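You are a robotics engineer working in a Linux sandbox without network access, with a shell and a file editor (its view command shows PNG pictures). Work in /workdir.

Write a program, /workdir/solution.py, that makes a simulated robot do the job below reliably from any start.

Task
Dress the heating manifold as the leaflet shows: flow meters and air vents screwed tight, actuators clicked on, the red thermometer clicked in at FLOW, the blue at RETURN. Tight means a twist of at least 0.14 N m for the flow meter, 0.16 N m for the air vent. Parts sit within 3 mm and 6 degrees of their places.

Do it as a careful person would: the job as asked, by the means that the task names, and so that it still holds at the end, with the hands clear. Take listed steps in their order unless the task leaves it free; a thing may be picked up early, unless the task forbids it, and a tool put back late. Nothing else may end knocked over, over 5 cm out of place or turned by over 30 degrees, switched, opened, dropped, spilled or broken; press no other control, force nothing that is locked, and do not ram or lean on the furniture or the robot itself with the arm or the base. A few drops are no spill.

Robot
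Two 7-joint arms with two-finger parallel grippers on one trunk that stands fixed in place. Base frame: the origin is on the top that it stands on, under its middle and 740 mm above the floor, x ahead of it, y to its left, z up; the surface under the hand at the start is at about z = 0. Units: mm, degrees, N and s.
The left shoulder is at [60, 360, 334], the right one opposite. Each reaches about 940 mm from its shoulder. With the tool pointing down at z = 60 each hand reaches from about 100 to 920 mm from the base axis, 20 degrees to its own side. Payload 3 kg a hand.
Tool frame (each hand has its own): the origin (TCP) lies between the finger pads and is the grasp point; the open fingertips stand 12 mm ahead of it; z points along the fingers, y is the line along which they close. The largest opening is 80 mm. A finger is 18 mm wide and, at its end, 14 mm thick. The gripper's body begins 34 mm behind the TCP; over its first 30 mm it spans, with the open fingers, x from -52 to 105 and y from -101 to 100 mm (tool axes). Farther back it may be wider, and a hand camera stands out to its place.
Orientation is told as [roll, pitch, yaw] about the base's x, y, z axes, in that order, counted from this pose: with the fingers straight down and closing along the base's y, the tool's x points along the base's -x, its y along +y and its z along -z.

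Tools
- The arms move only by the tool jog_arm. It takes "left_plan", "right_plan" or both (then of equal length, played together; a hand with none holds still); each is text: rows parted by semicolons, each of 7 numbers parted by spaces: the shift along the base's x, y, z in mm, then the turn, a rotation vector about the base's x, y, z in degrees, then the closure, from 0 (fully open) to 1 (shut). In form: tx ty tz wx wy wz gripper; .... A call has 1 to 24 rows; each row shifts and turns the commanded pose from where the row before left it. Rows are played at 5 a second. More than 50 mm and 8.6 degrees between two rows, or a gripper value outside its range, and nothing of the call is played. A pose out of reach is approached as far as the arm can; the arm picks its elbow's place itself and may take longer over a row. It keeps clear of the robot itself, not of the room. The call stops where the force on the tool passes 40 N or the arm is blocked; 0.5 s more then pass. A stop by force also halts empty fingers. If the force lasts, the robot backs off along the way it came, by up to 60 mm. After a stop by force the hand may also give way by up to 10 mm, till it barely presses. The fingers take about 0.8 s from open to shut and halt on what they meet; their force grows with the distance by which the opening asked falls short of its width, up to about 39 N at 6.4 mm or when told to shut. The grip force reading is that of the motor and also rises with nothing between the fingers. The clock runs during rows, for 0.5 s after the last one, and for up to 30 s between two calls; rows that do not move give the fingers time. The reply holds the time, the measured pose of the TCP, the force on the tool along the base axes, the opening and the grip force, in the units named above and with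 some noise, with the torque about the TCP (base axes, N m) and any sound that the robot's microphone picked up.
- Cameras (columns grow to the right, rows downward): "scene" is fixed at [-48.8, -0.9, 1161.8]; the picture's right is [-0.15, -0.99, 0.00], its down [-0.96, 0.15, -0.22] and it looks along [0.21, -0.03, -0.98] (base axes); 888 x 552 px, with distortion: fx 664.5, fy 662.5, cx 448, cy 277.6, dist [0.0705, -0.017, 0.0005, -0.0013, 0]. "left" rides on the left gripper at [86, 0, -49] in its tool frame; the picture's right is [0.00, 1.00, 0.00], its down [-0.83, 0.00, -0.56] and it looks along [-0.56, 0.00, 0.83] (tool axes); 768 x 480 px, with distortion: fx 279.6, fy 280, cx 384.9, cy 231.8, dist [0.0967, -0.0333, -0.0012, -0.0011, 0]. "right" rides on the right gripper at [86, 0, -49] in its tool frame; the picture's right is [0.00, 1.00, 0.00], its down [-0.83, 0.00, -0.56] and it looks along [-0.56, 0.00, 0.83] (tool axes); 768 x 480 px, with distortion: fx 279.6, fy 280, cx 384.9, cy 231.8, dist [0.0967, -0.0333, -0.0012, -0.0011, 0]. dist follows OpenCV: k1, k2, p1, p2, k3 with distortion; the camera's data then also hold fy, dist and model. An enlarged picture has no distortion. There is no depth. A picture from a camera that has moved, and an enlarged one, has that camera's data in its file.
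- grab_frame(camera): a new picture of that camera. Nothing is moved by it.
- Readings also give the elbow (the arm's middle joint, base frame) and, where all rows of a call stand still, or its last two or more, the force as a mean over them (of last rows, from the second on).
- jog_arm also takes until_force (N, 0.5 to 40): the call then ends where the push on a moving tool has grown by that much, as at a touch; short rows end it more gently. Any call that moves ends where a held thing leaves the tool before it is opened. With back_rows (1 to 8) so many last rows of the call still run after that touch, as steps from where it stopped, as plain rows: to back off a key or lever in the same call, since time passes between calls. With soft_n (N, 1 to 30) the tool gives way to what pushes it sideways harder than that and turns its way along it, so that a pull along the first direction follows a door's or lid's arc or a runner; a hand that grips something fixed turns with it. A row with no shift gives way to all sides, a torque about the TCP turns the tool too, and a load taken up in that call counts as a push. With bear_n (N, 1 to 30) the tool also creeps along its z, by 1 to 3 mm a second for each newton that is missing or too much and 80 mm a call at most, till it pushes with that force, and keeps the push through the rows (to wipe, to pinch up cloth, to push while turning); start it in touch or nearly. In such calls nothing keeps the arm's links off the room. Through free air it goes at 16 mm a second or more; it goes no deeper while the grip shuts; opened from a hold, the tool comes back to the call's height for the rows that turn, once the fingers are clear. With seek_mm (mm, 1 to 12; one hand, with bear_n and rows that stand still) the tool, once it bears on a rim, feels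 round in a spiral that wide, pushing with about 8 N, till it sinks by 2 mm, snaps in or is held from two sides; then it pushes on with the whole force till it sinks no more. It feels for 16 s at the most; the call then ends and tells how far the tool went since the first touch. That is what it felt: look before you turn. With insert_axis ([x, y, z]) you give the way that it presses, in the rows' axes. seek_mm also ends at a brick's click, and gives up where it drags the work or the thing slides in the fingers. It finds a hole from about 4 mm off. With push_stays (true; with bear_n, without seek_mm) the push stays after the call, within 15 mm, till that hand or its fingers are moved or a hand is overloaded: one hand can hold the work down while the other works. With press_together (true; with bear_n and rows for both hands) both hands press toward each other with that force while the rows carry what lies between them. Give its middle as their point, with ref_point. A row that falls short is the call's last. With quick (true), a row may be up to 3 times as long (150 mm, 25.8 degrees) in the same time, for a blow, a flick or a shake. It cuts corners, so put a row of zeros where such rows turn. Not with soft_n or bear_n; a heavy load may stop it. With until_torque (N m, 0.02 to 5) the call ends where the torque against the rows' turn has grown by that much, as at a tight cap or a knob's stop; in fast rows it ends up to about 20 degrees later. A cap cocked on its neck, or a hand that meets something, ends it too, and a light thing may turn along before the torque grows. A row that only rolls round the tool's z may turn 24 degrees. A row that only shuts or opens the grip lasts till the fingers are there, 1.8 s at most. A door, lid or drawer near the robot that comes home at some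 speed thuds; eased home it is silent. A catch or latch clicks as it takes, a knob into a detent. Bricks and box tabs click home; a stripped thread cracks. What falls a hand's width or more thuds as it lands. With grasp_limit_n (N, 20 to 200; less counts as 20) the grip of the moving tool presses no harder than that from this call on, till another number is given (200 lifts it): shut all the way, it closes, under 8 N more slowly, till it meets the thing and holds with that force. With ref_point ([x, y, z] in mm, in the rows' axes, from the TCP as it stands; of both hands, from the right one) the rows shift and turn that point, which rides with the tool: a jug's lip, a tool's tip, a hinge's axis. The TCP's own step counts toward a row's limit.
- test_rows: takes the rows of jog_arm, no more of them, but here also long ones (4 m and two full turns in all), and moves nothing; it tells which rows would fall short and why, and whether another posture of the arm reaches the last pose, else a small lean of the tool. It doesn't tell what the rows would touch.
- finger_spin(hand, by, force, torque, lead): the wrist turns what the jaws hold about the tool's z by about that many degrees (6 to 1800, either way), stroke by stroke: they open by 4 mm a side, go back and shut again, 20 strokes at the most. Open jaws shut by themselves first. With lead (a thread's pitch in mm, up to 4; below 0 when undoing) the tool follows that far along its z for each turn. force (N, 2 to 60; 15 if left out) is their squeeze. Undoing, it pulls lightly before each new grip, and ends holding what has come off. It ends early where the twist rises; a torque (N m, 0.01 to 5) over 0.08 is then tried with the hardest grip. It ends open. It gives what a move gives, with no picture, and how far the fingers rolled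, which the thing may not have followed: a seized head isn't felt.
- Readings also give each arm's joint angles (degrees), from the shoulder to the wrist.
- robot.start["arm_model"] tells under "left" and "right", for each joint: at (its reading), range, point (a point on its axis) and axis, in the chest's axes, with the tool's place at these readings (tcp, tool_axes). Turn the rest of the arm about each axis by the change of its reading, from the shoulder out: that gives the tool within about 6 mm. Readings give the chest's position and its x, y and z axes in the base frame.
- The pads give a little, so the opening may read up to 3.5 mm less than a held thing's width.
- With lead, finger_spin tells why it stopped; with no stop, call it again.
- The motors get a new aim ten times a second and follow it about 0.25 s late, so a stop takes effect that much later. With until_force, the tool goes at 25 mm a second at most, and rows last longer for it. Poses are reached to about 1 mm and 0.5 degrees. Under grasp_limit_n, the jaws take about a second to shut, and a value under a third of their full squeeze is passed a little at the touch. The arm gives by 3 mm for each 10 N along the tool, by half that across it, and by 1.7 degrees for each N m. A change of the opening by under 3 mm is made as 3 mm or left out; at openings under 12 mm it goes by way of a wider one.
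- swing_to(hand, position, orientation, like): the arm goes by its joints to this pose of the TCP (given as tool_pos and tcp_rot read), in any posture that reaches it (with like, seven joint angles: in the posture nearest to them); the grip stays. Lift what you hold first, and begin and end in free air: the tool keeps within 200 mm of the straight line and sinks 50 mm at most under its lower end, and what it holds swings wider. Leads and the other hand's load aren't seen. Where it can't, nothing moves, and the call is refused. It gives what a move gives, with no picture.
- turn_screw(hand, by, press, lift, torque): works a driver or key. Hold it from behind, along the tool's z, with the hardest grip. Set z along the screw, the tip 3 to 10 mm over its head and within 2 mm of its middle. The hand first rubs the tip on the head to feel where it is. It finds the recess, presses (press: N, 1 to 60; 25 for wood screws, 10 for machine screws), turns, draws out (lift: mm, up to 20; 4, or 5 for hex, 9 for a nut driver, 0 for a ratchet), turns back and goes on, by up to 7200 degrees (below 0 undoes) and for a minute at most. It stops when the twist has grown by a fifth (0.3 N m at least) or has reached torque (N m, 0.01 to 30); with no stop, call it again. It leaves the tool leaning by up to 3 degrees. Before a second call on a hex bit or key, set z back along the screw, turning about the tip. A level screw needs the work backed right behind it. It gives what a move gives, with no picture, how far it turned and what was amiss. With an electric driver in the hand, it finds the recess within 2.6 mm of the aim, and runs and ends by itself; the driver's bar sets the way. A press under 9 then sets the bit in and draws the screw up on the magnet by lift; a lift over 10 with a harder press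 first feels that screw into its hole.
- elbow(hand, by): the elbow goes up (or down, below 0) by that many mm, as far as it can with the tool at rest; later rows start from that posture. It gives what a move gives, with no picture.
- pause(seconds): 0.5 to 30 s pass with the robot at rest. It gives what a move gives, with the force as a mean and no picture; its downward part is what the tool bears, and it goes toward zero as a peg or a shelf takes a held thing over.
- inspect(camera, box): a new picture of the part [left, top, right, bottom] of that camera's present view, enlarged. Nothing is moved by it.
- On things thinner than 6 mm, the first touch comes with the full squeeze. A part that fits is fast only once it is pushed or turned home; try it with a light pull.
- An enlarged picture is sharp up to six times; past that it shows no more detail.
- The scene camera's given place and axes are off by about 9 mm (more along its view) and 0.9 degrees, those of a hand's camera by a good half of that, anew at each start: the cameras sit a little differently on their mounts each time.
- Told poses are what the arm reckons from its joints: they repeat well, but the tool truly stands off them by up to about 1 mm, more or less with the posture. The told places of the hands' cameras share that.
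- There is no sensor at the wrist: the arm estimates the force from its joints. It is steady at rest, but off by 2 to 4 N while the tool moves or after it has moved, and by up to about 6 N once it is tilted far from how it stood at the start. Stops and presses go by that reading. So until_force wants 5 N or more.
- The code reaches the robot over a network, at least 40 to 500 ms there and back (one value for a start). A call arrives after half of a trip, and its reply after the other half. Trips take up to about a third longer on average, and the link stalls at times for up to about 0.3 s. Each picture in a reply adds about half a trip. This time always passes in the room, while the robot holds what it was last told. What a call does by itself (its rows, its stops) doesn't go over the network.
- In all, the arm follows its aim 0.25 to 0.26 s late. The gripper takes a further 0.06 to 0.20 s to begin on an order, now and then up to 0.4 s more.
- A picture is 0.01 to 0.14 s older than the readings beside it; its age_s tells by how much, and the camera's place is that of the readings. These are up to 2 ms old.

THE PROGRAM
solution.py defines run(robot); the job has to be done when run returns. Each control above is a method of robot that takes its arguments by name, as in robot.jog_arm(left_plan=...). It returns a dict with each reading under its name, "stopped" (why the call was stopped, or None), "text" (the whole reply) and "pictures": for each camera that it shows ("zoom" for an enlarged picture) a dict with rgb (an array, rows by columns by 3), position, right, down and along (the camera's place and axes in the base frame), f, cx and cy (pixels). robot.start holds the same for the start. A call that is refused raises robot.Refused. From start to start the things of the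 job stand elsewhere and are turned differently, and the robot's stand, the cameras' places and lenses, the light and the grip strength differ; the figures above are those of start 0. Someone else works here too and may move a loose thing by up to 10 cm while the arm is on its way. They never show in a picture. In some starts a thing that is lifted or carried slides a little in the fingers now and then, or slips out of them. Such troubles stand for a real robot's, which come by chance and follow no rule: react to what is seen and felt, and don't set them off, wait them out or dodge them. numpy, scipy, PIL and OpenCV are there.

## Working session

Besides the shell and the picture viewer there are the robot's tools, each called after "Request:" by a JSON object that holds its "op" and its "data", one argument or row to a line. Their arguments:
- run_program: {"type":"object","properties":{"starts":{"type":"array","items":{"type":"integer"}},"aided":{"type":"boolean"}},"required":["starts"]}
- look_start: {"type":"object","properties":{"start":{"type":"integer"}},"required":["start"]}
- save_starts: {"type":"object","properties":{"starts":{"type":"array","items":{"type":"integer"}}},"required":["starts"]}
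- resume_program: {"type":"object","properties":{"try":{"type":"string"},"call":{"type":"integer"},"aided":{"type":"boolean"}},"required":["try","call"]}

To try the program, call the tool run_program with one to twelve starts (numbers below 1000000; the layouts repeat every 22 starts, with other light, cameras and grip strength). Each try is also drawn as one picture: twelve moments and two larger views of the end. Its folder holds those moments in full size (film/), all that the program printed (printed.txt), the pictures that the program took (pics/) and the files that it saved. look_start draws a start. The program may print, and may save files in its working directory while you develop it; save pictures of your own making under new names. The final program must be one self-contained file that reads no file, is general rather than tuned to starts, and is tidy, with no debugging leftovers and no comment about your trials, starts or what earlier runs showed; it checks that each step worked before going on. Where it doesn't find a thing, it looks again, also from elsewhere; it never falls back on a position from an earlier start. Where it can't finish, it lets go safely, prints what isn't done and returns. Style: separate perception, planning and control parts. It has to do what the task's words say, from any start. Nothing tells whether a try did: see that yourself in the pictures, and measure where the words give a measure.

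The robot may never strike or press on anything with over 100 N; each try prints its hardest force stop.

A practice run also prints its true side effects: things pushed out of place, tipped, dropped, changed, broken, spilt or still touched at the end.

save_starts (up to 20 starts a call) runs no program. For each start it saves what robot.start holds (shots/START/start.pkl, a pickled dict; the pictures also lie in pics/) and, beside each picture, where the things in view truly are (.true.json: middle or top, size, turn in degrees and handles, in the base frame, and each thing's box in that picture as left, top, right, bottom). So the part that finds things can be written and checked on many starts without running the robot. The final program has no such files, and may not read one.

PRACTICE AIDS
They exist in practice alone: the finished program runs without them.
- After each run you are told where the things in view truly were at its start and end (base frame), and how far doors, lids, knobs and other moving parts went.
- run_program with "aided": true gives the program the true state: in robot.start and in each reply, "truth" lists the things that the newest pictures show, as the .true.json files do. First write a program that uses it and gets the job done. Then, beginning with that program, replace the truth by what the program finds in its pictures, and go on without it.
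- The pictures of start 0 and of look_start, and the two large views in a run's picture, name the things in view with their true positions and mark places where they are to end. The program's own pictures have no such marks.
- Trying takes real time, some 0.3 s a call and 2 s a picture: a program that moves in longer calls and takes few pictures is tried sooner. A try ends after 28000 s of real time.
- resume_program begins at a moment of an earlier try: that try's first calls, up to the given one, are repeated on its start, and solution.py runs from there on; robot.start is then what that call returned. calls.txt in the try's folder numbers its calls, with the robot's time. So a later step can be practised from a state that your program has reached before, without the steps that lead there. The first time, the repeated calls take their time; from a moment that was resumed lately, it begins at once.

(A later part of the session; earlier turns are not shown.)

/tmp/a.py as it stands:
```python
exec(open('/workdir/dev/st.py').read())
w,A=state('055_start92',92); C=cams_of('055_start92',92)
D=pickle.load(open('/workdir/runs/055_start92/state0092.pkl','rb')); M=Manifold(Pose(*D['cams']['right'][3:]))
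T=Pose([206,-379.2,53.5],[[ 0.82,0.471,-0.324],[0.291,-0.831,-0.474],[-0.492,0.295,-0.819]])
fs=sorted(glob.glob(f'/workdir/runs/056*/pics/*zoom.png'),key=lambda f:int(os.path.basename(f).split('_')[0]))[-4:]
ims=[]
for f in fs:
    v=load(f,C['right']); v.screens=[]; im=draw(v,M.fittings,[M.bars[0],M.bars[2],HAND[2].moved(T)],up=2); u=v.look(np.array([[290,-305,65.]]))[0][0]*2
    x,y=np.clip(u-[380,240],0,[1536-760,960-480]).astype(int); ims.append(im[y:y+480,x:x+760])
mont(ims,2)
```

View /workdir/v/m.png

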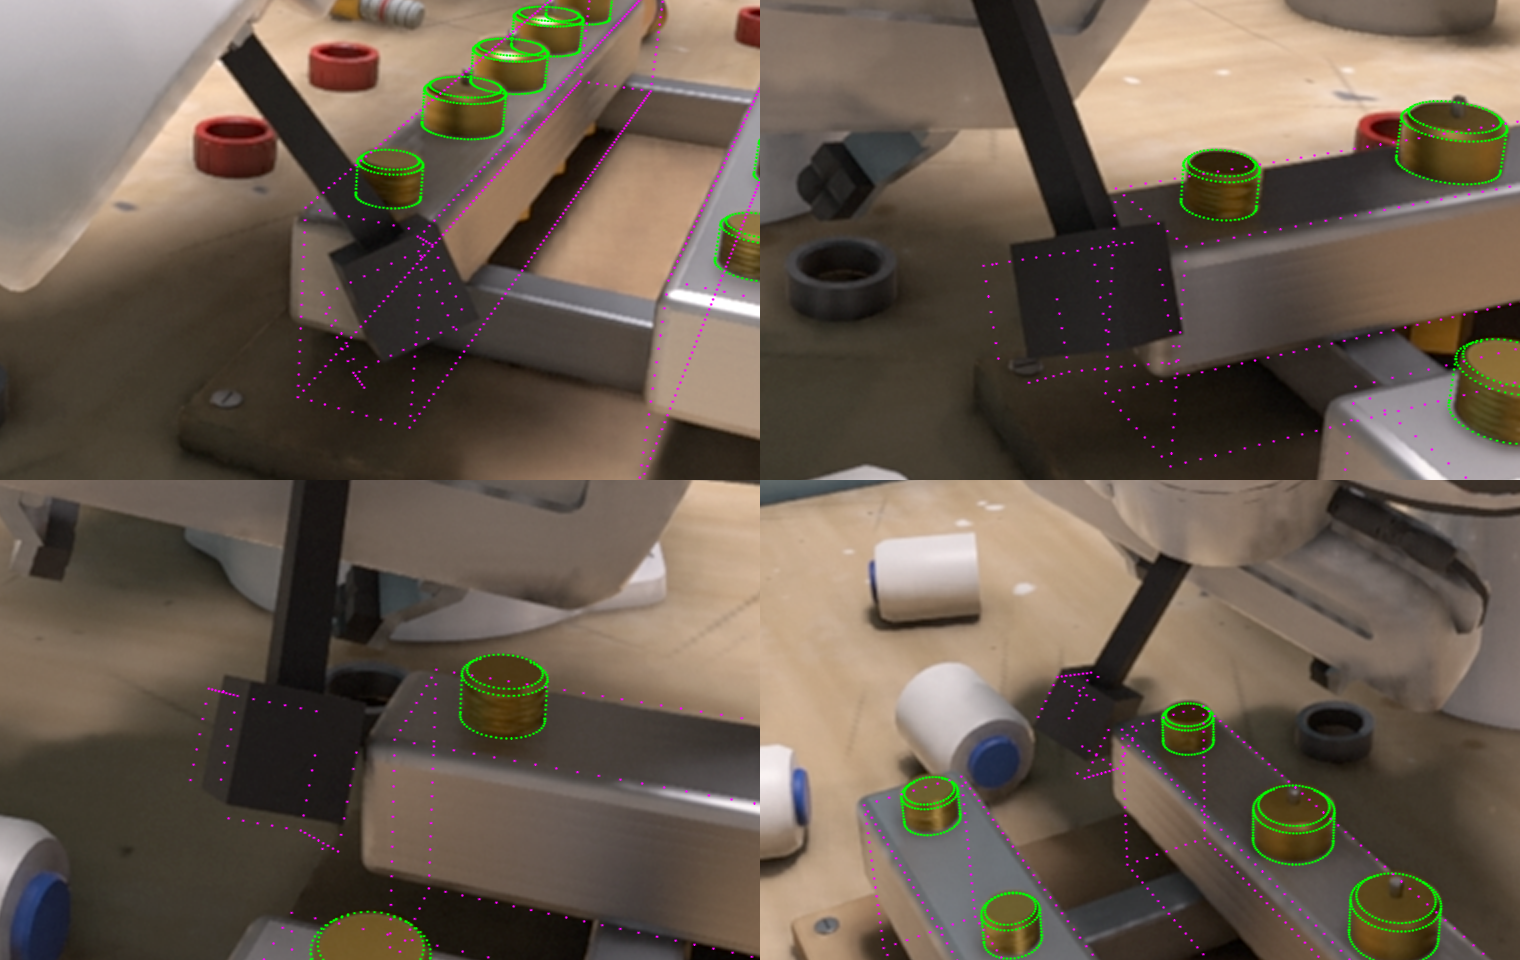

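```bash
cd /workdir && grep -h CALIB runs/055*/log.txt runs/052*/log.txt | head -20; sed -i 's/HAND\[2\].moved(T)/Solid.box((-13, 13), (-13, 13), (-25, 2)).moved(T*HAND_CAMERA*C["left"].error)/; s/M.bars\[0\],M.bars\[2\]/*[Solid.box((b-16,b+16),(-238,101),(35,66.5)).moved(M.pose) for b in (0,90)],M.BOARD.moved(M.pose)/' /tmp/a.py; python /tmp/a.py; cat src/20_view.py | sed -n 1,110p
```

```text
[52] CALIB 0.86 [0.9 1.5 5.4]
[52] CALIB 0.86 [-5.6  1.2  4.6]
[48] CALIB 0.84 [-0.7 -1.2  3.9]
[48] CALIB 0.86 [-7.9  0.5  4.8]
[51] CALIB 0.87 [0.3 0.8 4.5]
[51] CALIB 0.86 [-0.9  1.   4.1]
[50] CALIB 0.82 [ 0.9  1.  -2.1]
[50] CALIB 0.87 [ -2.2  -2.5 -11.1]
[53] CALIB 0.87 [-0.6  1.2  4.1]
[53] CALIB 0.85 [ 2.4 -1.7  5.9]
[51] CALIB 0.85 [-2.   2.7  4.9]
[51] CALIB 0.87 [-0.   1.3 -2.6]
[50] CALIB 0.85 [2.5 0.3 1.1]
[50] CALIB 0.87 [ -5.2   0.1 -11.7]
[54] CALIB 0.87 [  3.    7.4 -11.8]
[54] CALIB 0.88 [ 2.6 -0.   7.7]
[50] CALIB 0.84 [-3.3 -3.2 -2.3]
[50] CALIB 0.87 [ 0.9 -6.6 -8.8]
[48] CALIB 0.83 [-2.1  0.3 -7.5]
[48] CALIB 0.85 [5.1 1.3 1.5]

# ======================================================================================
# Perception
# ======================================================================================


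class Camera:
    """What is learnt about a hand camera: its error on the mount and the colour that the table has for it."""

    def __init__(self):
        self.error = Pose(np.zeros(3))
        self.table = None


class View:
    """One picture, the camera's place and the known solids that may hide things in it."""

    def __init__(self, picture, camera, screens=()):
        self.rgb, self.camera, self.screens = picture["rgb"], camera, list(screens)
        axes = np.transpose([picture["right"], picture["down"], picture["along"]])
        self.told = Pose(picture["position"], Rotation.from_matrix(axes).as_matrix())
        self.focal = np.array([picture["f"], picture.get("fy", picture["f"])])
        self.centre = np.array([picture["cx"], picture["cy"]])
        self.lens = np.array(picture.get("dist", np.zeros(5)), float)
        self.size = np.array(self.rgb.shape[1::-1])
        self.smoothed = {}

    @property
    def pose(self):
        return self.told * self.camera.error

    def image(self, local):
        """Pixels of points that are given in the camera's frame."""
        depth = np.maximum(local[..., 2], 1.0)
        x, y = local[..., 0] / depth, local[..., 1] / depth
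        k1, k2, p1, p2, k3 = self.lens
        r2 = np.minimum(x * x + y * y, 2.6)
        gain = 1 + r2 * (k1 + r2 * (k2 + r2 * k3))
        bent = [x * gain + 2 * p1 * x * y + p2 * (r2 + 2 * x * x), y * gain + 2 * p2 * x * y + p1 * (r2 + 2 * y * y)]
        return np.stack(bent, -1) * self.focal + self.centre

    def rays(self, pixels):
        matrix = np.array([[self.focal[0], 0, self.centre[0]], [0, self.focal[1], self.centre[1]], [0, 0, 1]])
        flat = cv2.undistortPoints(np.reshape(pixels, (-1, 1, 2)).astype(float), matrix, self.lens)[:, 0]
        return np.c_[flat, np.ones(len(flat))] @ self.pose.R.T

    def on_level(self, pixels, z):
        rays = self.rays(pixels)
        return self.pose.p + rays * ((z - self.pose.p[2]) / np.minimum(rays[:, 2:], -1e-6))

    def scale(self, point):
        """Pixels to the millimetre at a point."""
        return self.focal[0] / max(self.pose.local(point)[2], 1.0)

    def behind(self, solids):
        """The same picture, with more things that may hide parts of it."""
        view = copy.copy(self)
        view.screens = self.screens + list(solids)
        vars(view).pop("depth", None)
        return view

    @cached_property
    def depth(self):
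        """How far the sight is free, at every fourth pixel."""
        columns, rows = (np.arange(2, size, 4) for size in self.size)
        rays, free = self.rays(grid(rows, columns)[:, ::-1]), np.full(len(rows) * len(columns), 1e4)
        for solid in self.screens:
            free = np.minimum(free, solid.first_hit(self.pose.p, rays))
        return cv2.erode(free.reshape(len(rows), -1).astype(np.float32), np.ones((3, 3)))

    def look(self, points):
        """The pixels of points, and whether each is in sight."""
        local = self.pose.local(points)
        pixels = self.image(local)
        cell = np.clip(pixels, 0, self.size - 1).astype(int) // 4
        inside = np.all((pixels > 5) & (pixels < self.size - 6), -1) & (local[..., 2] > 20)
        return pixels, inside & (local[..., 2] < self.depth[cell[..., 1], cell[..., 0]] + 6)

    def tones(self, blur):
        """Logarithms of brightness, of red over green and of green over blue."""
        blur = round(max(blur, 0.6) * 2) / 2
        if blur not in self.smoothed:
            mix = np.array([[0.2, 0.4, 0.1], [1, -1, 0], [0, 1, -1]], np.float32)
            self.smoothed[blur] = cv2.GaussianBlur(np.log(self.rgb + np.float32(12)) @ mix.T, (0, 0), blur)
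        return self.smoothed[blur]

    @cached_property
    def colours(self):
        """For each pixel, how much it looks like BRASS, RED, BLUE and PALE; the table is the reference."""
        red, yellow = np.moveaxis(self.tones(1)[..., 1:] - self.camera.table, -1, 0)
        is_red, is_blue = ramp(red - 0.3 * yellow, 0.2, 0.45), ramp(red + yellow, -0.7, -0.95)
        is_brass = ramp(yellow, 0.12, 0.35) * (1 - is_red)
        is_pale = ramp(red + yellow, -0.1, -0.25) * (1 - is_blue) * (1 - is_red)
        return np.dstack([is_brass, is_red, is_blue, is_pale]).astype(np.float32)


def sample(image, pixels):
    flat = pixels.reshape(-1, pixels.shape[-2], 2).astype(np.float32)
    values = cv2.remap(image, flat, None, cv2.INTER_LINEAR, borderMode=cv2.BORDER_REPLICATE)
    return values.reshape(*pixels.shape[:-1], -1)


def learn_table(camera, views):
    """Most of the ground in front of the robot is bare table."""
    ground = grid(np.arange(150, 600, 10), np.arange(-550, 550, 10), [0])
    tones = []
    for view in views:
        pixels, seen = view.look(ground)
        tones.append(sample(view.tones(1), pixels)[seen, 1:])
    camera.table = np.median(np.vstack(tones), 0)
```

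View /workdir/v/m.png

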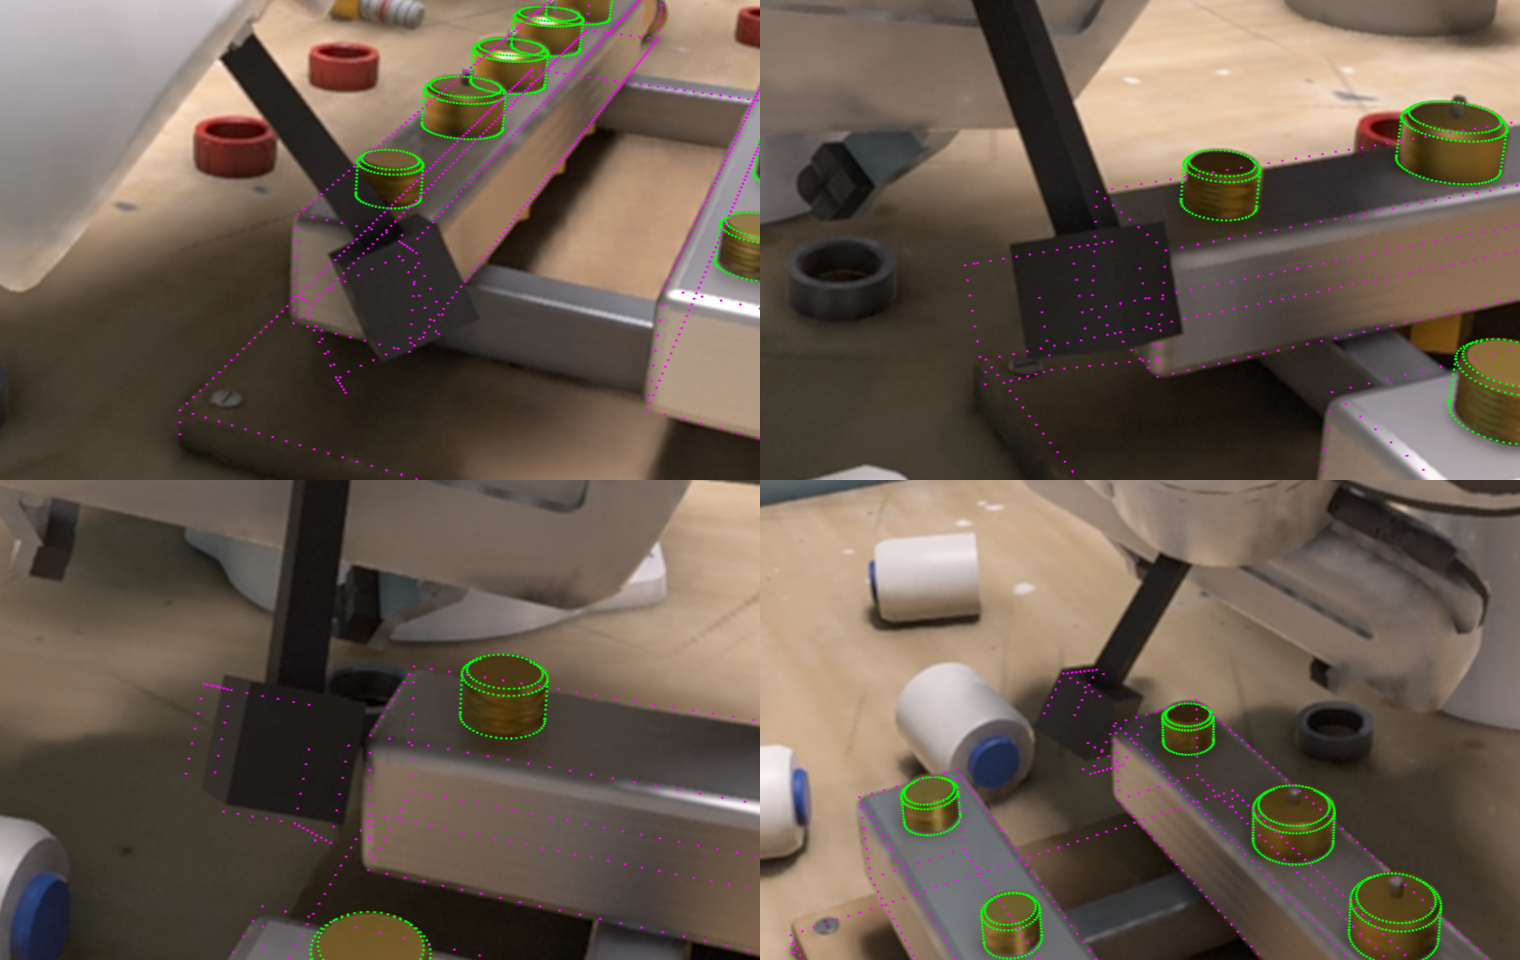

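```bash
cd /workdir && wc -l src/*.py && cat src/00_head.py src/10_shapes.py
```

```text
   178 src/00_head.py
   230 src/10_shapes.py
   265 src/20_view.py
   190 src/30_find.py
    84 src/40_chain.py
   229 src/45_world.py
   535 src/50_plan.py
   190 src/60_arm.py
   166 src/70_crew.py
   300 src/75_handling.py
    84 src/80_job.py
  2451 total
"""Dresses a floor heating manifold with two arms, in the order of its leaflet.

Sections: geometry, what the things look like, perception, planning, control, the job.
Lengths are in mm and angles in degrees, in the robot's base frame unless a name says otherwise.
"""
import copy
import itertools
import re
from contextlib import suppress
from dataclasses import dataclass, replace
from functools import cache, cached_property

import cv2
import numpy as np
from scipy.optimize import least_squares
from scipy.spatial.transform import Rotation

# ======================================================================================
# Geometry
# ======================================================================================

EX, EY, UP = np.eye(3)
HANDS = ("left", "right")
TOOL_DOWN = np.diag([-1.0, 1.0, -1.0])


def unit(v):
    v = np.asarray(v, float)
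    return v / np.maximum(np.linalg.norm(v, axis=-1, keepdims=True), 1e-12)


def turn(vector):
    """Rotation matrix of a rotation vector."""
    return cv2.Rodrigues(np.radians(np.asarray(vector, float)))[0]


def turns(axis, angles):
    """Rotation matrices about one axis, one for each angle."""
    cross, angles = np.cross(np.eye(3), axis), np.radians(angles)[:, None, None]
    return np.eye(3) + np.sin(angles) * cross + (1 - np.cos(angles)) * (cross @ cross)


def angle_about(axis, a, b):
    """The angle by which a has to turn about an axis to face the way of b."""
    return np.degrees(np.arctan2(np.cross(a, b) @ axis, np.sum(a * b, -1) - (a @ axis) * (b @ axis)))


def turn_vector(matrix):
    return np.degrees(Rotation.from_matrix(matrix).as_rotvec())


def angle_between(a, b):
    return float(np.degrees(np.arccos(np.clip(unit(a) @ unit(b), -1, 1))))


def turn_onto(a, b):
    """The shortest rotation that takes direction a to direction b."""
    return turn(unit(np.cross(a, b)) * angle_between(a, b))


def direction(heading, tilt=90.0):
    """Unit vector that leans by tilt from the vertical toward heading."""
    h, t = np.radians([heading, tilt])
    return np.array([np.sin(t) * np.cos(h), np.sin(t) * np.sin(h), np.cos(t)])


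def heading_of(v):
    return float(np.degrees(np.arctan2(v[1], v[0])))


def ramp(x, low, high):
    """0 at low, 1 at high and linear between them."""
    return np.clip((x - low) / (high - low), 0, 1)


def grid(*axes):
    """All combinations of the given values, one to a row."""
    return np.stack(np.meshgrid(*axes, indexing="ij"), -1).reshape(-1, len(axes)).astype(float)


def span(half, step):
    return np.linspace(-half, half, 2 * int(np.ceil(half / step)) + 1)


class Pose:
    """A rigid placement. The z axis of a part runs from its foot to its top."""

    def __init__(self, p, R=np.eye(3)):
        self.p, self.R = np.array(p, float), np.array(R, float)

    @classmethod
    def along(cls, p, axis):
        side = unit(np.cross(EY if abs(axis[1]) < 0.9 else EX, axis))
        return cls(p, np.column_stack([side, np.cross(axis, side), axis]))

    @property
    def axis(self):
        return self.R[:, 2]

    def at(self, height):
        return self.p + height * self.axis

    def __call__(self, points):
        return np.asarray(points, float) @ self.R.T + self.p

    def local(self, points):
        return (np.asarray(points, float) - self.p) @ self.R

    def __mul__(self, other):
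        return Pose(self(other.p), self.R @ other.R)

    def inverse(self):
        return Pose(-self.p @ self.R, self.R.T)

    def shifted(self, by):
        return Pose(self.p + by, self.R)

    def turned(self, R, about):
        return Pose(about + R @ (self.p - about), R @ self.R)

    def offset_to(self, other):
        """The shift and the rotation vector that lead to another pose."""
        return np.r_[other.p - self.p, turn_vector(other.R @ self.R.T)]

    def is_near(self, other, distance, angle):
        return np.linalg.norm(other.p - self.p) < distance and np.linalg.norm(self.offset_to(other)[3:]) < angle


class Solid:
    """A box, or a cylinder round its z axis, given by its middle and its half sizes."""

    def __init__(self, pose, half, cylinder=False):
        self.pose, self.half, self.cylinder = pose, np.array(half, float), cylinder

    @classmethod
    def box(cls, x, y, z):
        low, high = np.transpose([x, y, z])
        return cls(Pose((low + high) / 2), (high - low) / 2)

    @classmethod
    def rod(cls, a, b, radius):
        a, b = np.array(a, float), np.array(b, float)
        return cls(Pose.along((a + b) / 2, unit(b - a)), [radius, radius, np.linalg.norm(b - a) / 2], True)

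    def moved(self, pose):
        return Solid(pose * self.pose, self.half, self.cylinder)

    def distance(self, points):
        """How far each point lies outside; negative inside."""
        x, y, z = np.abs(self.pose.local(points)).T
        if self.cylinder:
            over = np.array([np.hypot(x, y) - self.half[0], z - self.half[2]])
        else:
            over = np.array([x, y, z]) - self.half[:, None]
        return np.sqrt(np.sum(np.maximum(over, 0) ** 2, 0)) + np.minimum(over.max(0), 0)

    def surface(self, spacing):
        points = grid(*(span(half, spacing) for half in self.half))
        scale = np.abs(points) / self.half
        if self.cylinder:
            points[:, :2] = unit(points[:, :2]) * self.half[0] * scale[:, :2].max(1, keepdims=True)
        return self.pose(points[scale.max(1) > 0.999])

    def first_hit(self, origin, rays):
        """How far along each ray the solid begins; infinite where the ray misses it."""
        start, rays = self.pose.local(origin), rays @ self.pose.R + 1e-9
        ends = (np.array([-self.half, self.half])[:, None] - start) / rays
        enter, leave = ends.min(0), ends.max(0)
        if self.cylinder:
            flat = np.sum(rays[:, :2] ** 2, 1)
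            middle = -(rays[:, :2] @ start[:2]) / flat
            chord = middle ** 2 + (self.half[0] ** 2 - start[:2] @ start[:2]) / flat
            chord = np.sign(chord) * np.sqrt(np.abs(chord))
            enter[:, :2], leave[:, :2] = (middle - chord)[:, None], (middle + chord)[:, None]
        enter, leave = enter.max(1), leave.min(1)
        return np.where((enter < leave) & (leave > 0), enter, np.inf)


# ======================================================================================
# What the things look like
# ======================================================================================

BRASS, RED, BLUE, PALE, PLAIN = range(5)


class Lathe:
    """A solid of revolution. Its outline lists (radius, height, colour of the face that follows),
    from the underside outward, up the wall and inward across the top."""

    CELL = 0.2

    def __init__(self, outline):
        self.rh = np.array([corner[:2] for corner in outline], float)
        self.colours = np.array([corner[2] for corner in outline])
        self.radius, self.height = self.rh.max(0)
        self.core = np.zeros((int(self.height / self.CELL) + 8, int(self.radius / self.CELL) + 8), np.uint8)
        cv2.fillPoly(self.core, [np.int32(np.round(self.rh / self.CELL + [0, 3]))], 1)
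        self.core = cv2.erode(self.core, np.ones((3, 3), np.uint8))
        self.step = np.roll(self.rh, -1, 0) - self.rh
        self.length = np.linalg.norm(self.step, axis=1)
        self.normal = unit(self.step[:, ::-1] * [1, -1])

    def middle(self, pose):
        return pose.at(self.height / 2)

    def _in_sight(self, points, eye):
        """Which points the solid itself does not hide; all in its own frame."""
        reach = np.arange(0.8, np.hypot(self.height, 2 * self.radius), 1.3)
        probe = points[:, None] + unit(eye - points)[:, None] * reach[:, None]
        col = np.clip(np.hypot(probe[..., 0], probe[..., 1]) / self.CELL + 0.5, 0, self.core.shape[1] - 1)
        row = np.clip(probe[..., 2] / self.CELL + 3.5, 0, self.core.shape[0] - 1)
        return ~self.core[row.astype(int), col.astype(int)].any(1)

    @staticmethod
    def _points(r, h, phi):
        return np.stack(np.broadcast_arrays(r * np.cos(phi), r * np.sin(phi), h), -1).reshape(-1, 3)

    def edges(self, pose, eye, spacing):
        """Points and tangents of the rims and the silhouette that are seen from eye."""
        eye = pose.local(eye)
        toward, away = np.arctan2(eye[1], eye[0]), max(np.hypot(*eye[:2]), 1e-6)
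        points, tangents = [], []
        for (r, h), (dr, dh), (nr, nh), length in zip(self.rh, self.step, self.normal, self.length):
            if r > 0:
                count = max(8, int(2 * np.pi * r / spacing))
                phi = toward + 2 * np.pi * np.arange(count) / count
                points.append(self._points(r, h, phi))
                tangents.append(self._points(1.0, 0.0, phi + np.pi / 2))
            grazing = (nr * r - nh * (eye[2] - h)) / (nr * away) if nr > 0.1 else 2
            if abs(grazing) < 1 and r + dr > 0:
                count = max(1, int(length / spacing))
                t = (np.arange(count) + 0.5) / count
                for phi in toward + np.arccos(grazing) * np.array([1, -1]):
                    points.append(self._points(r + t * dr, h + t * dh, phi))
                    tangents.append(self._points(np.full(count, dr / length), dh / length, phi))
        points, tangents = np.vstack(points), np.vstack(tangents)
        seen = self._in_sight(points, eye)
        return pose(points[seen]), tangents[seen] @ pose.R.T

    def skin(self, pose, eye, spacing):
        """Points on the coloured faces that are seen from eye, their colours and their apparent areas."""
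        eye = pose.local(eye)
        points, colours, areas = [], [], []
        for (r, h), (dr, dh), (nr, nh), length, colour in zip(self.rh, self.step, self.normal, self.length,
                                                              self.colours):
            if colour == PLAIN or r + dr / 2 <= 0:
                continue
            rows, count = max(1, int(length / spacing)), max(8, int(2 * np.pi * (r + dr / 2) / spacing))
            t, phi = grid((np.arange(rows) + 0.5) / rows, 2 * np.pi * np.arange(count) / count).T
            face = self._points(r + t * dr, h + t * dh, phi)
            facing = np.sum(self._points(nr, nh, phi) * unit(eye - face), 1)
            front = facing > 0.25
            points.append(face[front])
            colours.append(np.full(front.sum(), colour))
            areas.append((facing * length / rows * 2 * np.pi * (r + t * dr) / count)[front])
        points = np.vstack(points)
        seen = self._in_sight(points, eye)
        return pose(points[seen]), np.concatenate(colours)[seen], np.concatenate(areas)[seen]


class Kind(Lathe):
    """One sort of part. Besides standing on its foot it may rest with its axis at the given tilts, the likeliest first.
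    It is searched for by its marks: a colour, the height at which there is most of it and its radius there."""

    def __init__(self, name, count, outline, hull, marks, tilts):
        super().__init__(outline)
        self.name, self.count, self.marks, self.tilts = name, count, marks, tilts
        self.grey = marks[0][0] == PALE
        self.solids = [Solid.rod(low * UP, high * UP, radius) for radius, low, high in hull]

    def resting(self, place, heading=0.0, tilt=0.0):
        """The pose with the middle of the part over a place, and its lowest point at the level of that place."""
        axis = direction(heading, tilt)
        foot = np.array(place, float) - axis * self.height / 2
        foot[2] = place[2] + np.max(self.rh @ [np.hypot(*axis[:2]), -axis[2]])
        return Pose.along(foot, axis)

    def settled(self, tilt):
        """The tilt at which the part comes to rest when it is let go at a tilt."""
        return min((0.0, *self.tilts), key=lambda rest: abs(rest - tilt))


def thermometer(name, colour):
    return Kind(name, 1, [(0, 0, PLAIN), (4, 0, PALE), (4, 18, colour), (20, 18, colour), (20, 30.5, colour),
                          (18.5, 32, colour), (16.5, 32, PALE), (0, 32, PLAIN)],
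                hull=[(4, 0, 18), (20, 18, 32)], marks=[(colour, 28, 20)], tilts=(48.4, 90.0, 180.0))


METER = Kind("flow meter", 4, [(0, 12, PLAIN), (8.5, 12, PLAIN), (8.5, 0, BRASS), (12, 0, BRASS), (12, 20, BRASS),
                               (10, 22, BRASS), (8, 22, PALE), (8, 34.7, PLAIN), (8, 38, PALE), (8, 54, PALE),
                               (6, 56, PALE), (0, 56, PLAIN)],
             hull=[(12, 0, 22), (8, 22, 56)], marks=[(BRASS, 11, 12)], tilts=(96.7,))
VENT = Kind("air vent", 2, [(0, 12, PLAIN), (9, 12, PLAIN), (9, 0, BRASS), (13.5, 0, BRASS), (13.5, 14, BRASS),
                            (16, 16.3, BRASS), (16, 42, BRASS), (13, 46, BRASS), (5, 46, PLAIN), (5, 54, PLAIN),
                            (0, 54, PLAIN)],
            hull=[(16, 0, 46), (5, 46, 54)], marks=[(BRASS, 24, 16)], tilts=(90.0,))
COLLAR = Kind("locking collar", 4, [(12.6, 0, PLAIN), (17, 0, RED), (17, 16, RED), (13.8, 16, RED), (12.6, 14.8, RED)],
              hull=[(17, 0, 16)], marks=[(RED, 12, 17)], tilts=(90.0,))
RING = Kind("adapter ring", 4, [(12.4, 0, PLAIN), (16.5, 0, PALE), (16.5, 11, PALE), (13.4, 11, PALE),
                                (12.4, 10, PALE)],
            hull=[(16.5, 0, 11)], marks=[(PALE, 8, 16.5)], tilts=(90.0,))
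ACTUATOR = Kind("actuator", 4, [(0, 19, PLAIN), (17, 19, PLAIN), (17, 1.5, PLAIN), (18.5, 0, PALE), (20.5, 0, PALE),
                                (20.5, 46, PALE), (18, 50, PALE), (10.3, 50, BLUE), (10.3, 53, BLUE), (0, 53, PLAIN)],
                hull=[(20.5, 0, 50), (10, 50, 53)], marks=[(PALE, 25, 20.5), (BLUE, 52, 6)], tilts=(90.0, 180.0))
DIALS = RED_DIAL, BLUE_DIAL = thermometer("red thermometer", RED), thermometer("blue thermometer", BLUE)
SCREWED, CLICKED = (METER, VENT), (ACTUATOR, *DIALS)
KINDS = (METER, VENT, COLLAR, RED_DIAL, BLUE_DIAL, RING, ACTUATOR)


def stud(radius, height, chamfer):
    return Lathe([(0, 0, PLAIN), (radius, 0, BRASS), (radius, height - chamfer, BRASS),
                  (radius - chamfer, height, BRASS), (0, height, PLAIN)])


class Manifold:
    """The manifold and what stands with it, in a frame on the table under the first RETURN valve."""

    BAR, FLOW, RETURN = 66.5, 90.0, 0.0
    BOARD, RACK = Solid.box((-41, 131), (-255, 110), (-50, 10)), Solid.box((164, 194), (-42, 62), (-50, 24))
    CIRCUITS, VENT_END, WELL_END = (0.0, -50.0, -100.0, -150.0), -215.0, 69.0
    METER_STUD, VENT_STUD, VALVE = stud(7.75, 10.4, 1), stud(8.5, 10.4, 1), stud(12, 12.5, 1.5)
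    WELL = Lathe([(4.4, 0, PLAIN), (9, 0, BRASS), (9, 19.6, BRASS), (5.85, 19.6, PLAIN), (4.4, 18.2, PLAIN)])
    MIDDLE = np.array([45.0, -70.0, BAR])

    def __init__(self, pose):
        self.pose = pose

    def on_bar(self, bar, y, height=0.0):
        return self.pose * Pose([bar, y, self.BAR + height])

    @property
    def fittings(self):
        """The turned brass fittings on the bars, each with its pose."""
        rows = [(self.METER_STUD, self.FLOW, y) for y in self.CIRCUITS]
        rows += [(self.VALVE, self.RETURN, y) for y in self.CIRCUITS]
        for bar in (self.FLOW, self.RETURN):
            rows += [(self.VENT_STUD, bar, self.VENT_END), (self.WELL, bar, self.WELL_END)]
        return [(shape, self.on_bar(bar, y)) for shape, bar, y in rows]

    @cached_property
    def bars(self):
        """The bars and their ball valves, with the room under them."""
        return [solid.moved(self.pose) for bar in (self.FLOW, self.RETURN)
                for solid in (Solid.box((bar - 16, bar + 16), (-233, 101), (10, self.BAR)),
                              Solid.box((bar - 19, bar + 19), (40, 101), (10, self.BAR - 2)))]

    @cached_property
    def solids(self):
        """Bars, brackets, board, the thermometers' rack, the two walls of the corner and the next workplace."""
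        brackets = [Solid.box((-24, 114), (y - 8, y + 8), (10, 34)) for y in (32, -182)]
        bounds = [Solid.box((451, 900), (-900, 1500), (-50, 2000)), Solid.box((-900, 900), (-1200, -671), (-50, 2000)),
                  Solid.box((-400, 460), (790, 1500), (-50, 300))]
        return self.bars + [solid.moved(self.pose) for solid in (*brackets, self.BOARD, self.RACK, *bounds)]

    def ground(self, point):
        """The place under a point where a part would rest: on the board, in a hole of the rack or on the table."""
        local = self.pose.local([[*point[:2], 0]])
        level = 10.0 if self.BOARD.distance(local)[0] < 0 else 6.0 if self.RACK.distance(local)[0] < 0 else 0.0
        return np.array([*point[:2], level])

    def on_table(self, points):
        """Which points lie over the table between the robot's stand and the walls."""
        x, y, _ = np.moveaxis(self.pose.local(points), -1, 0)
        return (points[..., 0] > -20) & (x < 456) & (y > -676) & (y < 780)


class Leaflet:
    """The sloping sheet and its props, in a frame at the middle of its foot with z up the slope."""

    width, height = 420.0, 308.0
    USUAL = Pose([234, -44, 0], turn(30 * EY))
    SHEET = Solid.box((-2, 6), (-width / 2 - 5, width / 2 + 5), (-10, height + 4))
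    PROPS = Solid.box((0, 150), (-width / 2 + 75, width / 2 - 75), (-90, height))
    ANYWHERE = Solid.box((-20, 150), (-365, 365), (-90, height + 15))
    FOOT, RULES = grid([0], span(width / 2 - 10, 15), [0]), grid([0], [-201, 0, 201], np.arange(15, 90, 8))


# The gripper in its tool frame, and the robot's own stand in the base frame.
HAND_CAMERA = Pose([86, 0, -49], np.column_stack([EY, unit([-0.827, 0, -0.562]), unit([-0.562, 0, 0.827])]))
HAND = [Solid.box((-21, 21), (-101, 101), (-108, -34)), Solid.box((-52, -21), (-23, 23), (-82, -45)),
        Solid.box((-13, 13), (-13, 13), (-25, 2)).moved(HAND_CAMERA),
        Solid.box((21, 87), (-13, 13), (-108, -64)), Solid.rod([0, 0, -108], [0, 0, -210], 50)]
STAND = [Solid.rod([0, 0, -50], [0, 0, 60], 48), Solid.box((-60, 65), (-24, 24), (60, 130)),
         Solid.rod([0, 0, 130], [0, 0, 1300], 30),
         *(solid.moved(Pose([60, y, 0])) for y in (360, -360)
           for solid in (Solid.box((-155, 28), (-95, 95), (-50, 20)), Solid.box((-155, 0), (-75, 75), (0, 130)),
                         Solid.rod(-50 * UP, 70 * UP, 74), Solid.rod(70 * UP, 400 * UP, 64)))]
# Balls that cover an arm from the elbow to the hand: a joint, the way from its point along its own axis and along
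# the next one (after the last, the tool's y), and a radius. The forearm ends in a blade that stands out to one side.
ARM = np.array([(2, -60, 0, 60), (3, -57, 0, 58), (3, 0, 0, 58), (3, 57, 0, 58), (4, -324, 0, 58), (4, -275, 0, 60),
                (4, -220, 0, 58), (4, -145, 12, 52), (4, -70, 8, 54), (4, 0, 0, 55), (4, -180, 48, 45), (4, -125, 70, 46),
                (4, -65, 82, 46), (4, 0, 80, 53), (4, 0, 40, 56), (6, -141, 0, 52), (6, -107, 0, 50),
                (6, -25, 55, 32), (6, -25, -55, 32)])
# The room into which the robot does not let an elbow go, that behind its stand to which no way leads a wrist,
# and that round the arms' bases which it bars to a hand.
TRUNK = Solid.rod(200 * UP, 1300 * UP, 76)
BEHIND = Solid.box((-900, -40), (-130, 130), (0, 430))
KEEP_OUT = [Solid.rod([60, y, -50], [60, y, top], radius) for y in (360, -360) for top, radius in ((175, 101), (440, 95))]


def fingers(opening):
    half = opening / 2
    return [Solid.box((-x, x), sorted((side * half, side * (half + thick))), z)
            for side in (1, -1)
            for x, thick, z in ((9, 15, (-6, 12)), (10, 18, (-14, -6)), (10, 22, (-23, -14)), (11, 27, (-34, -23)))]
```

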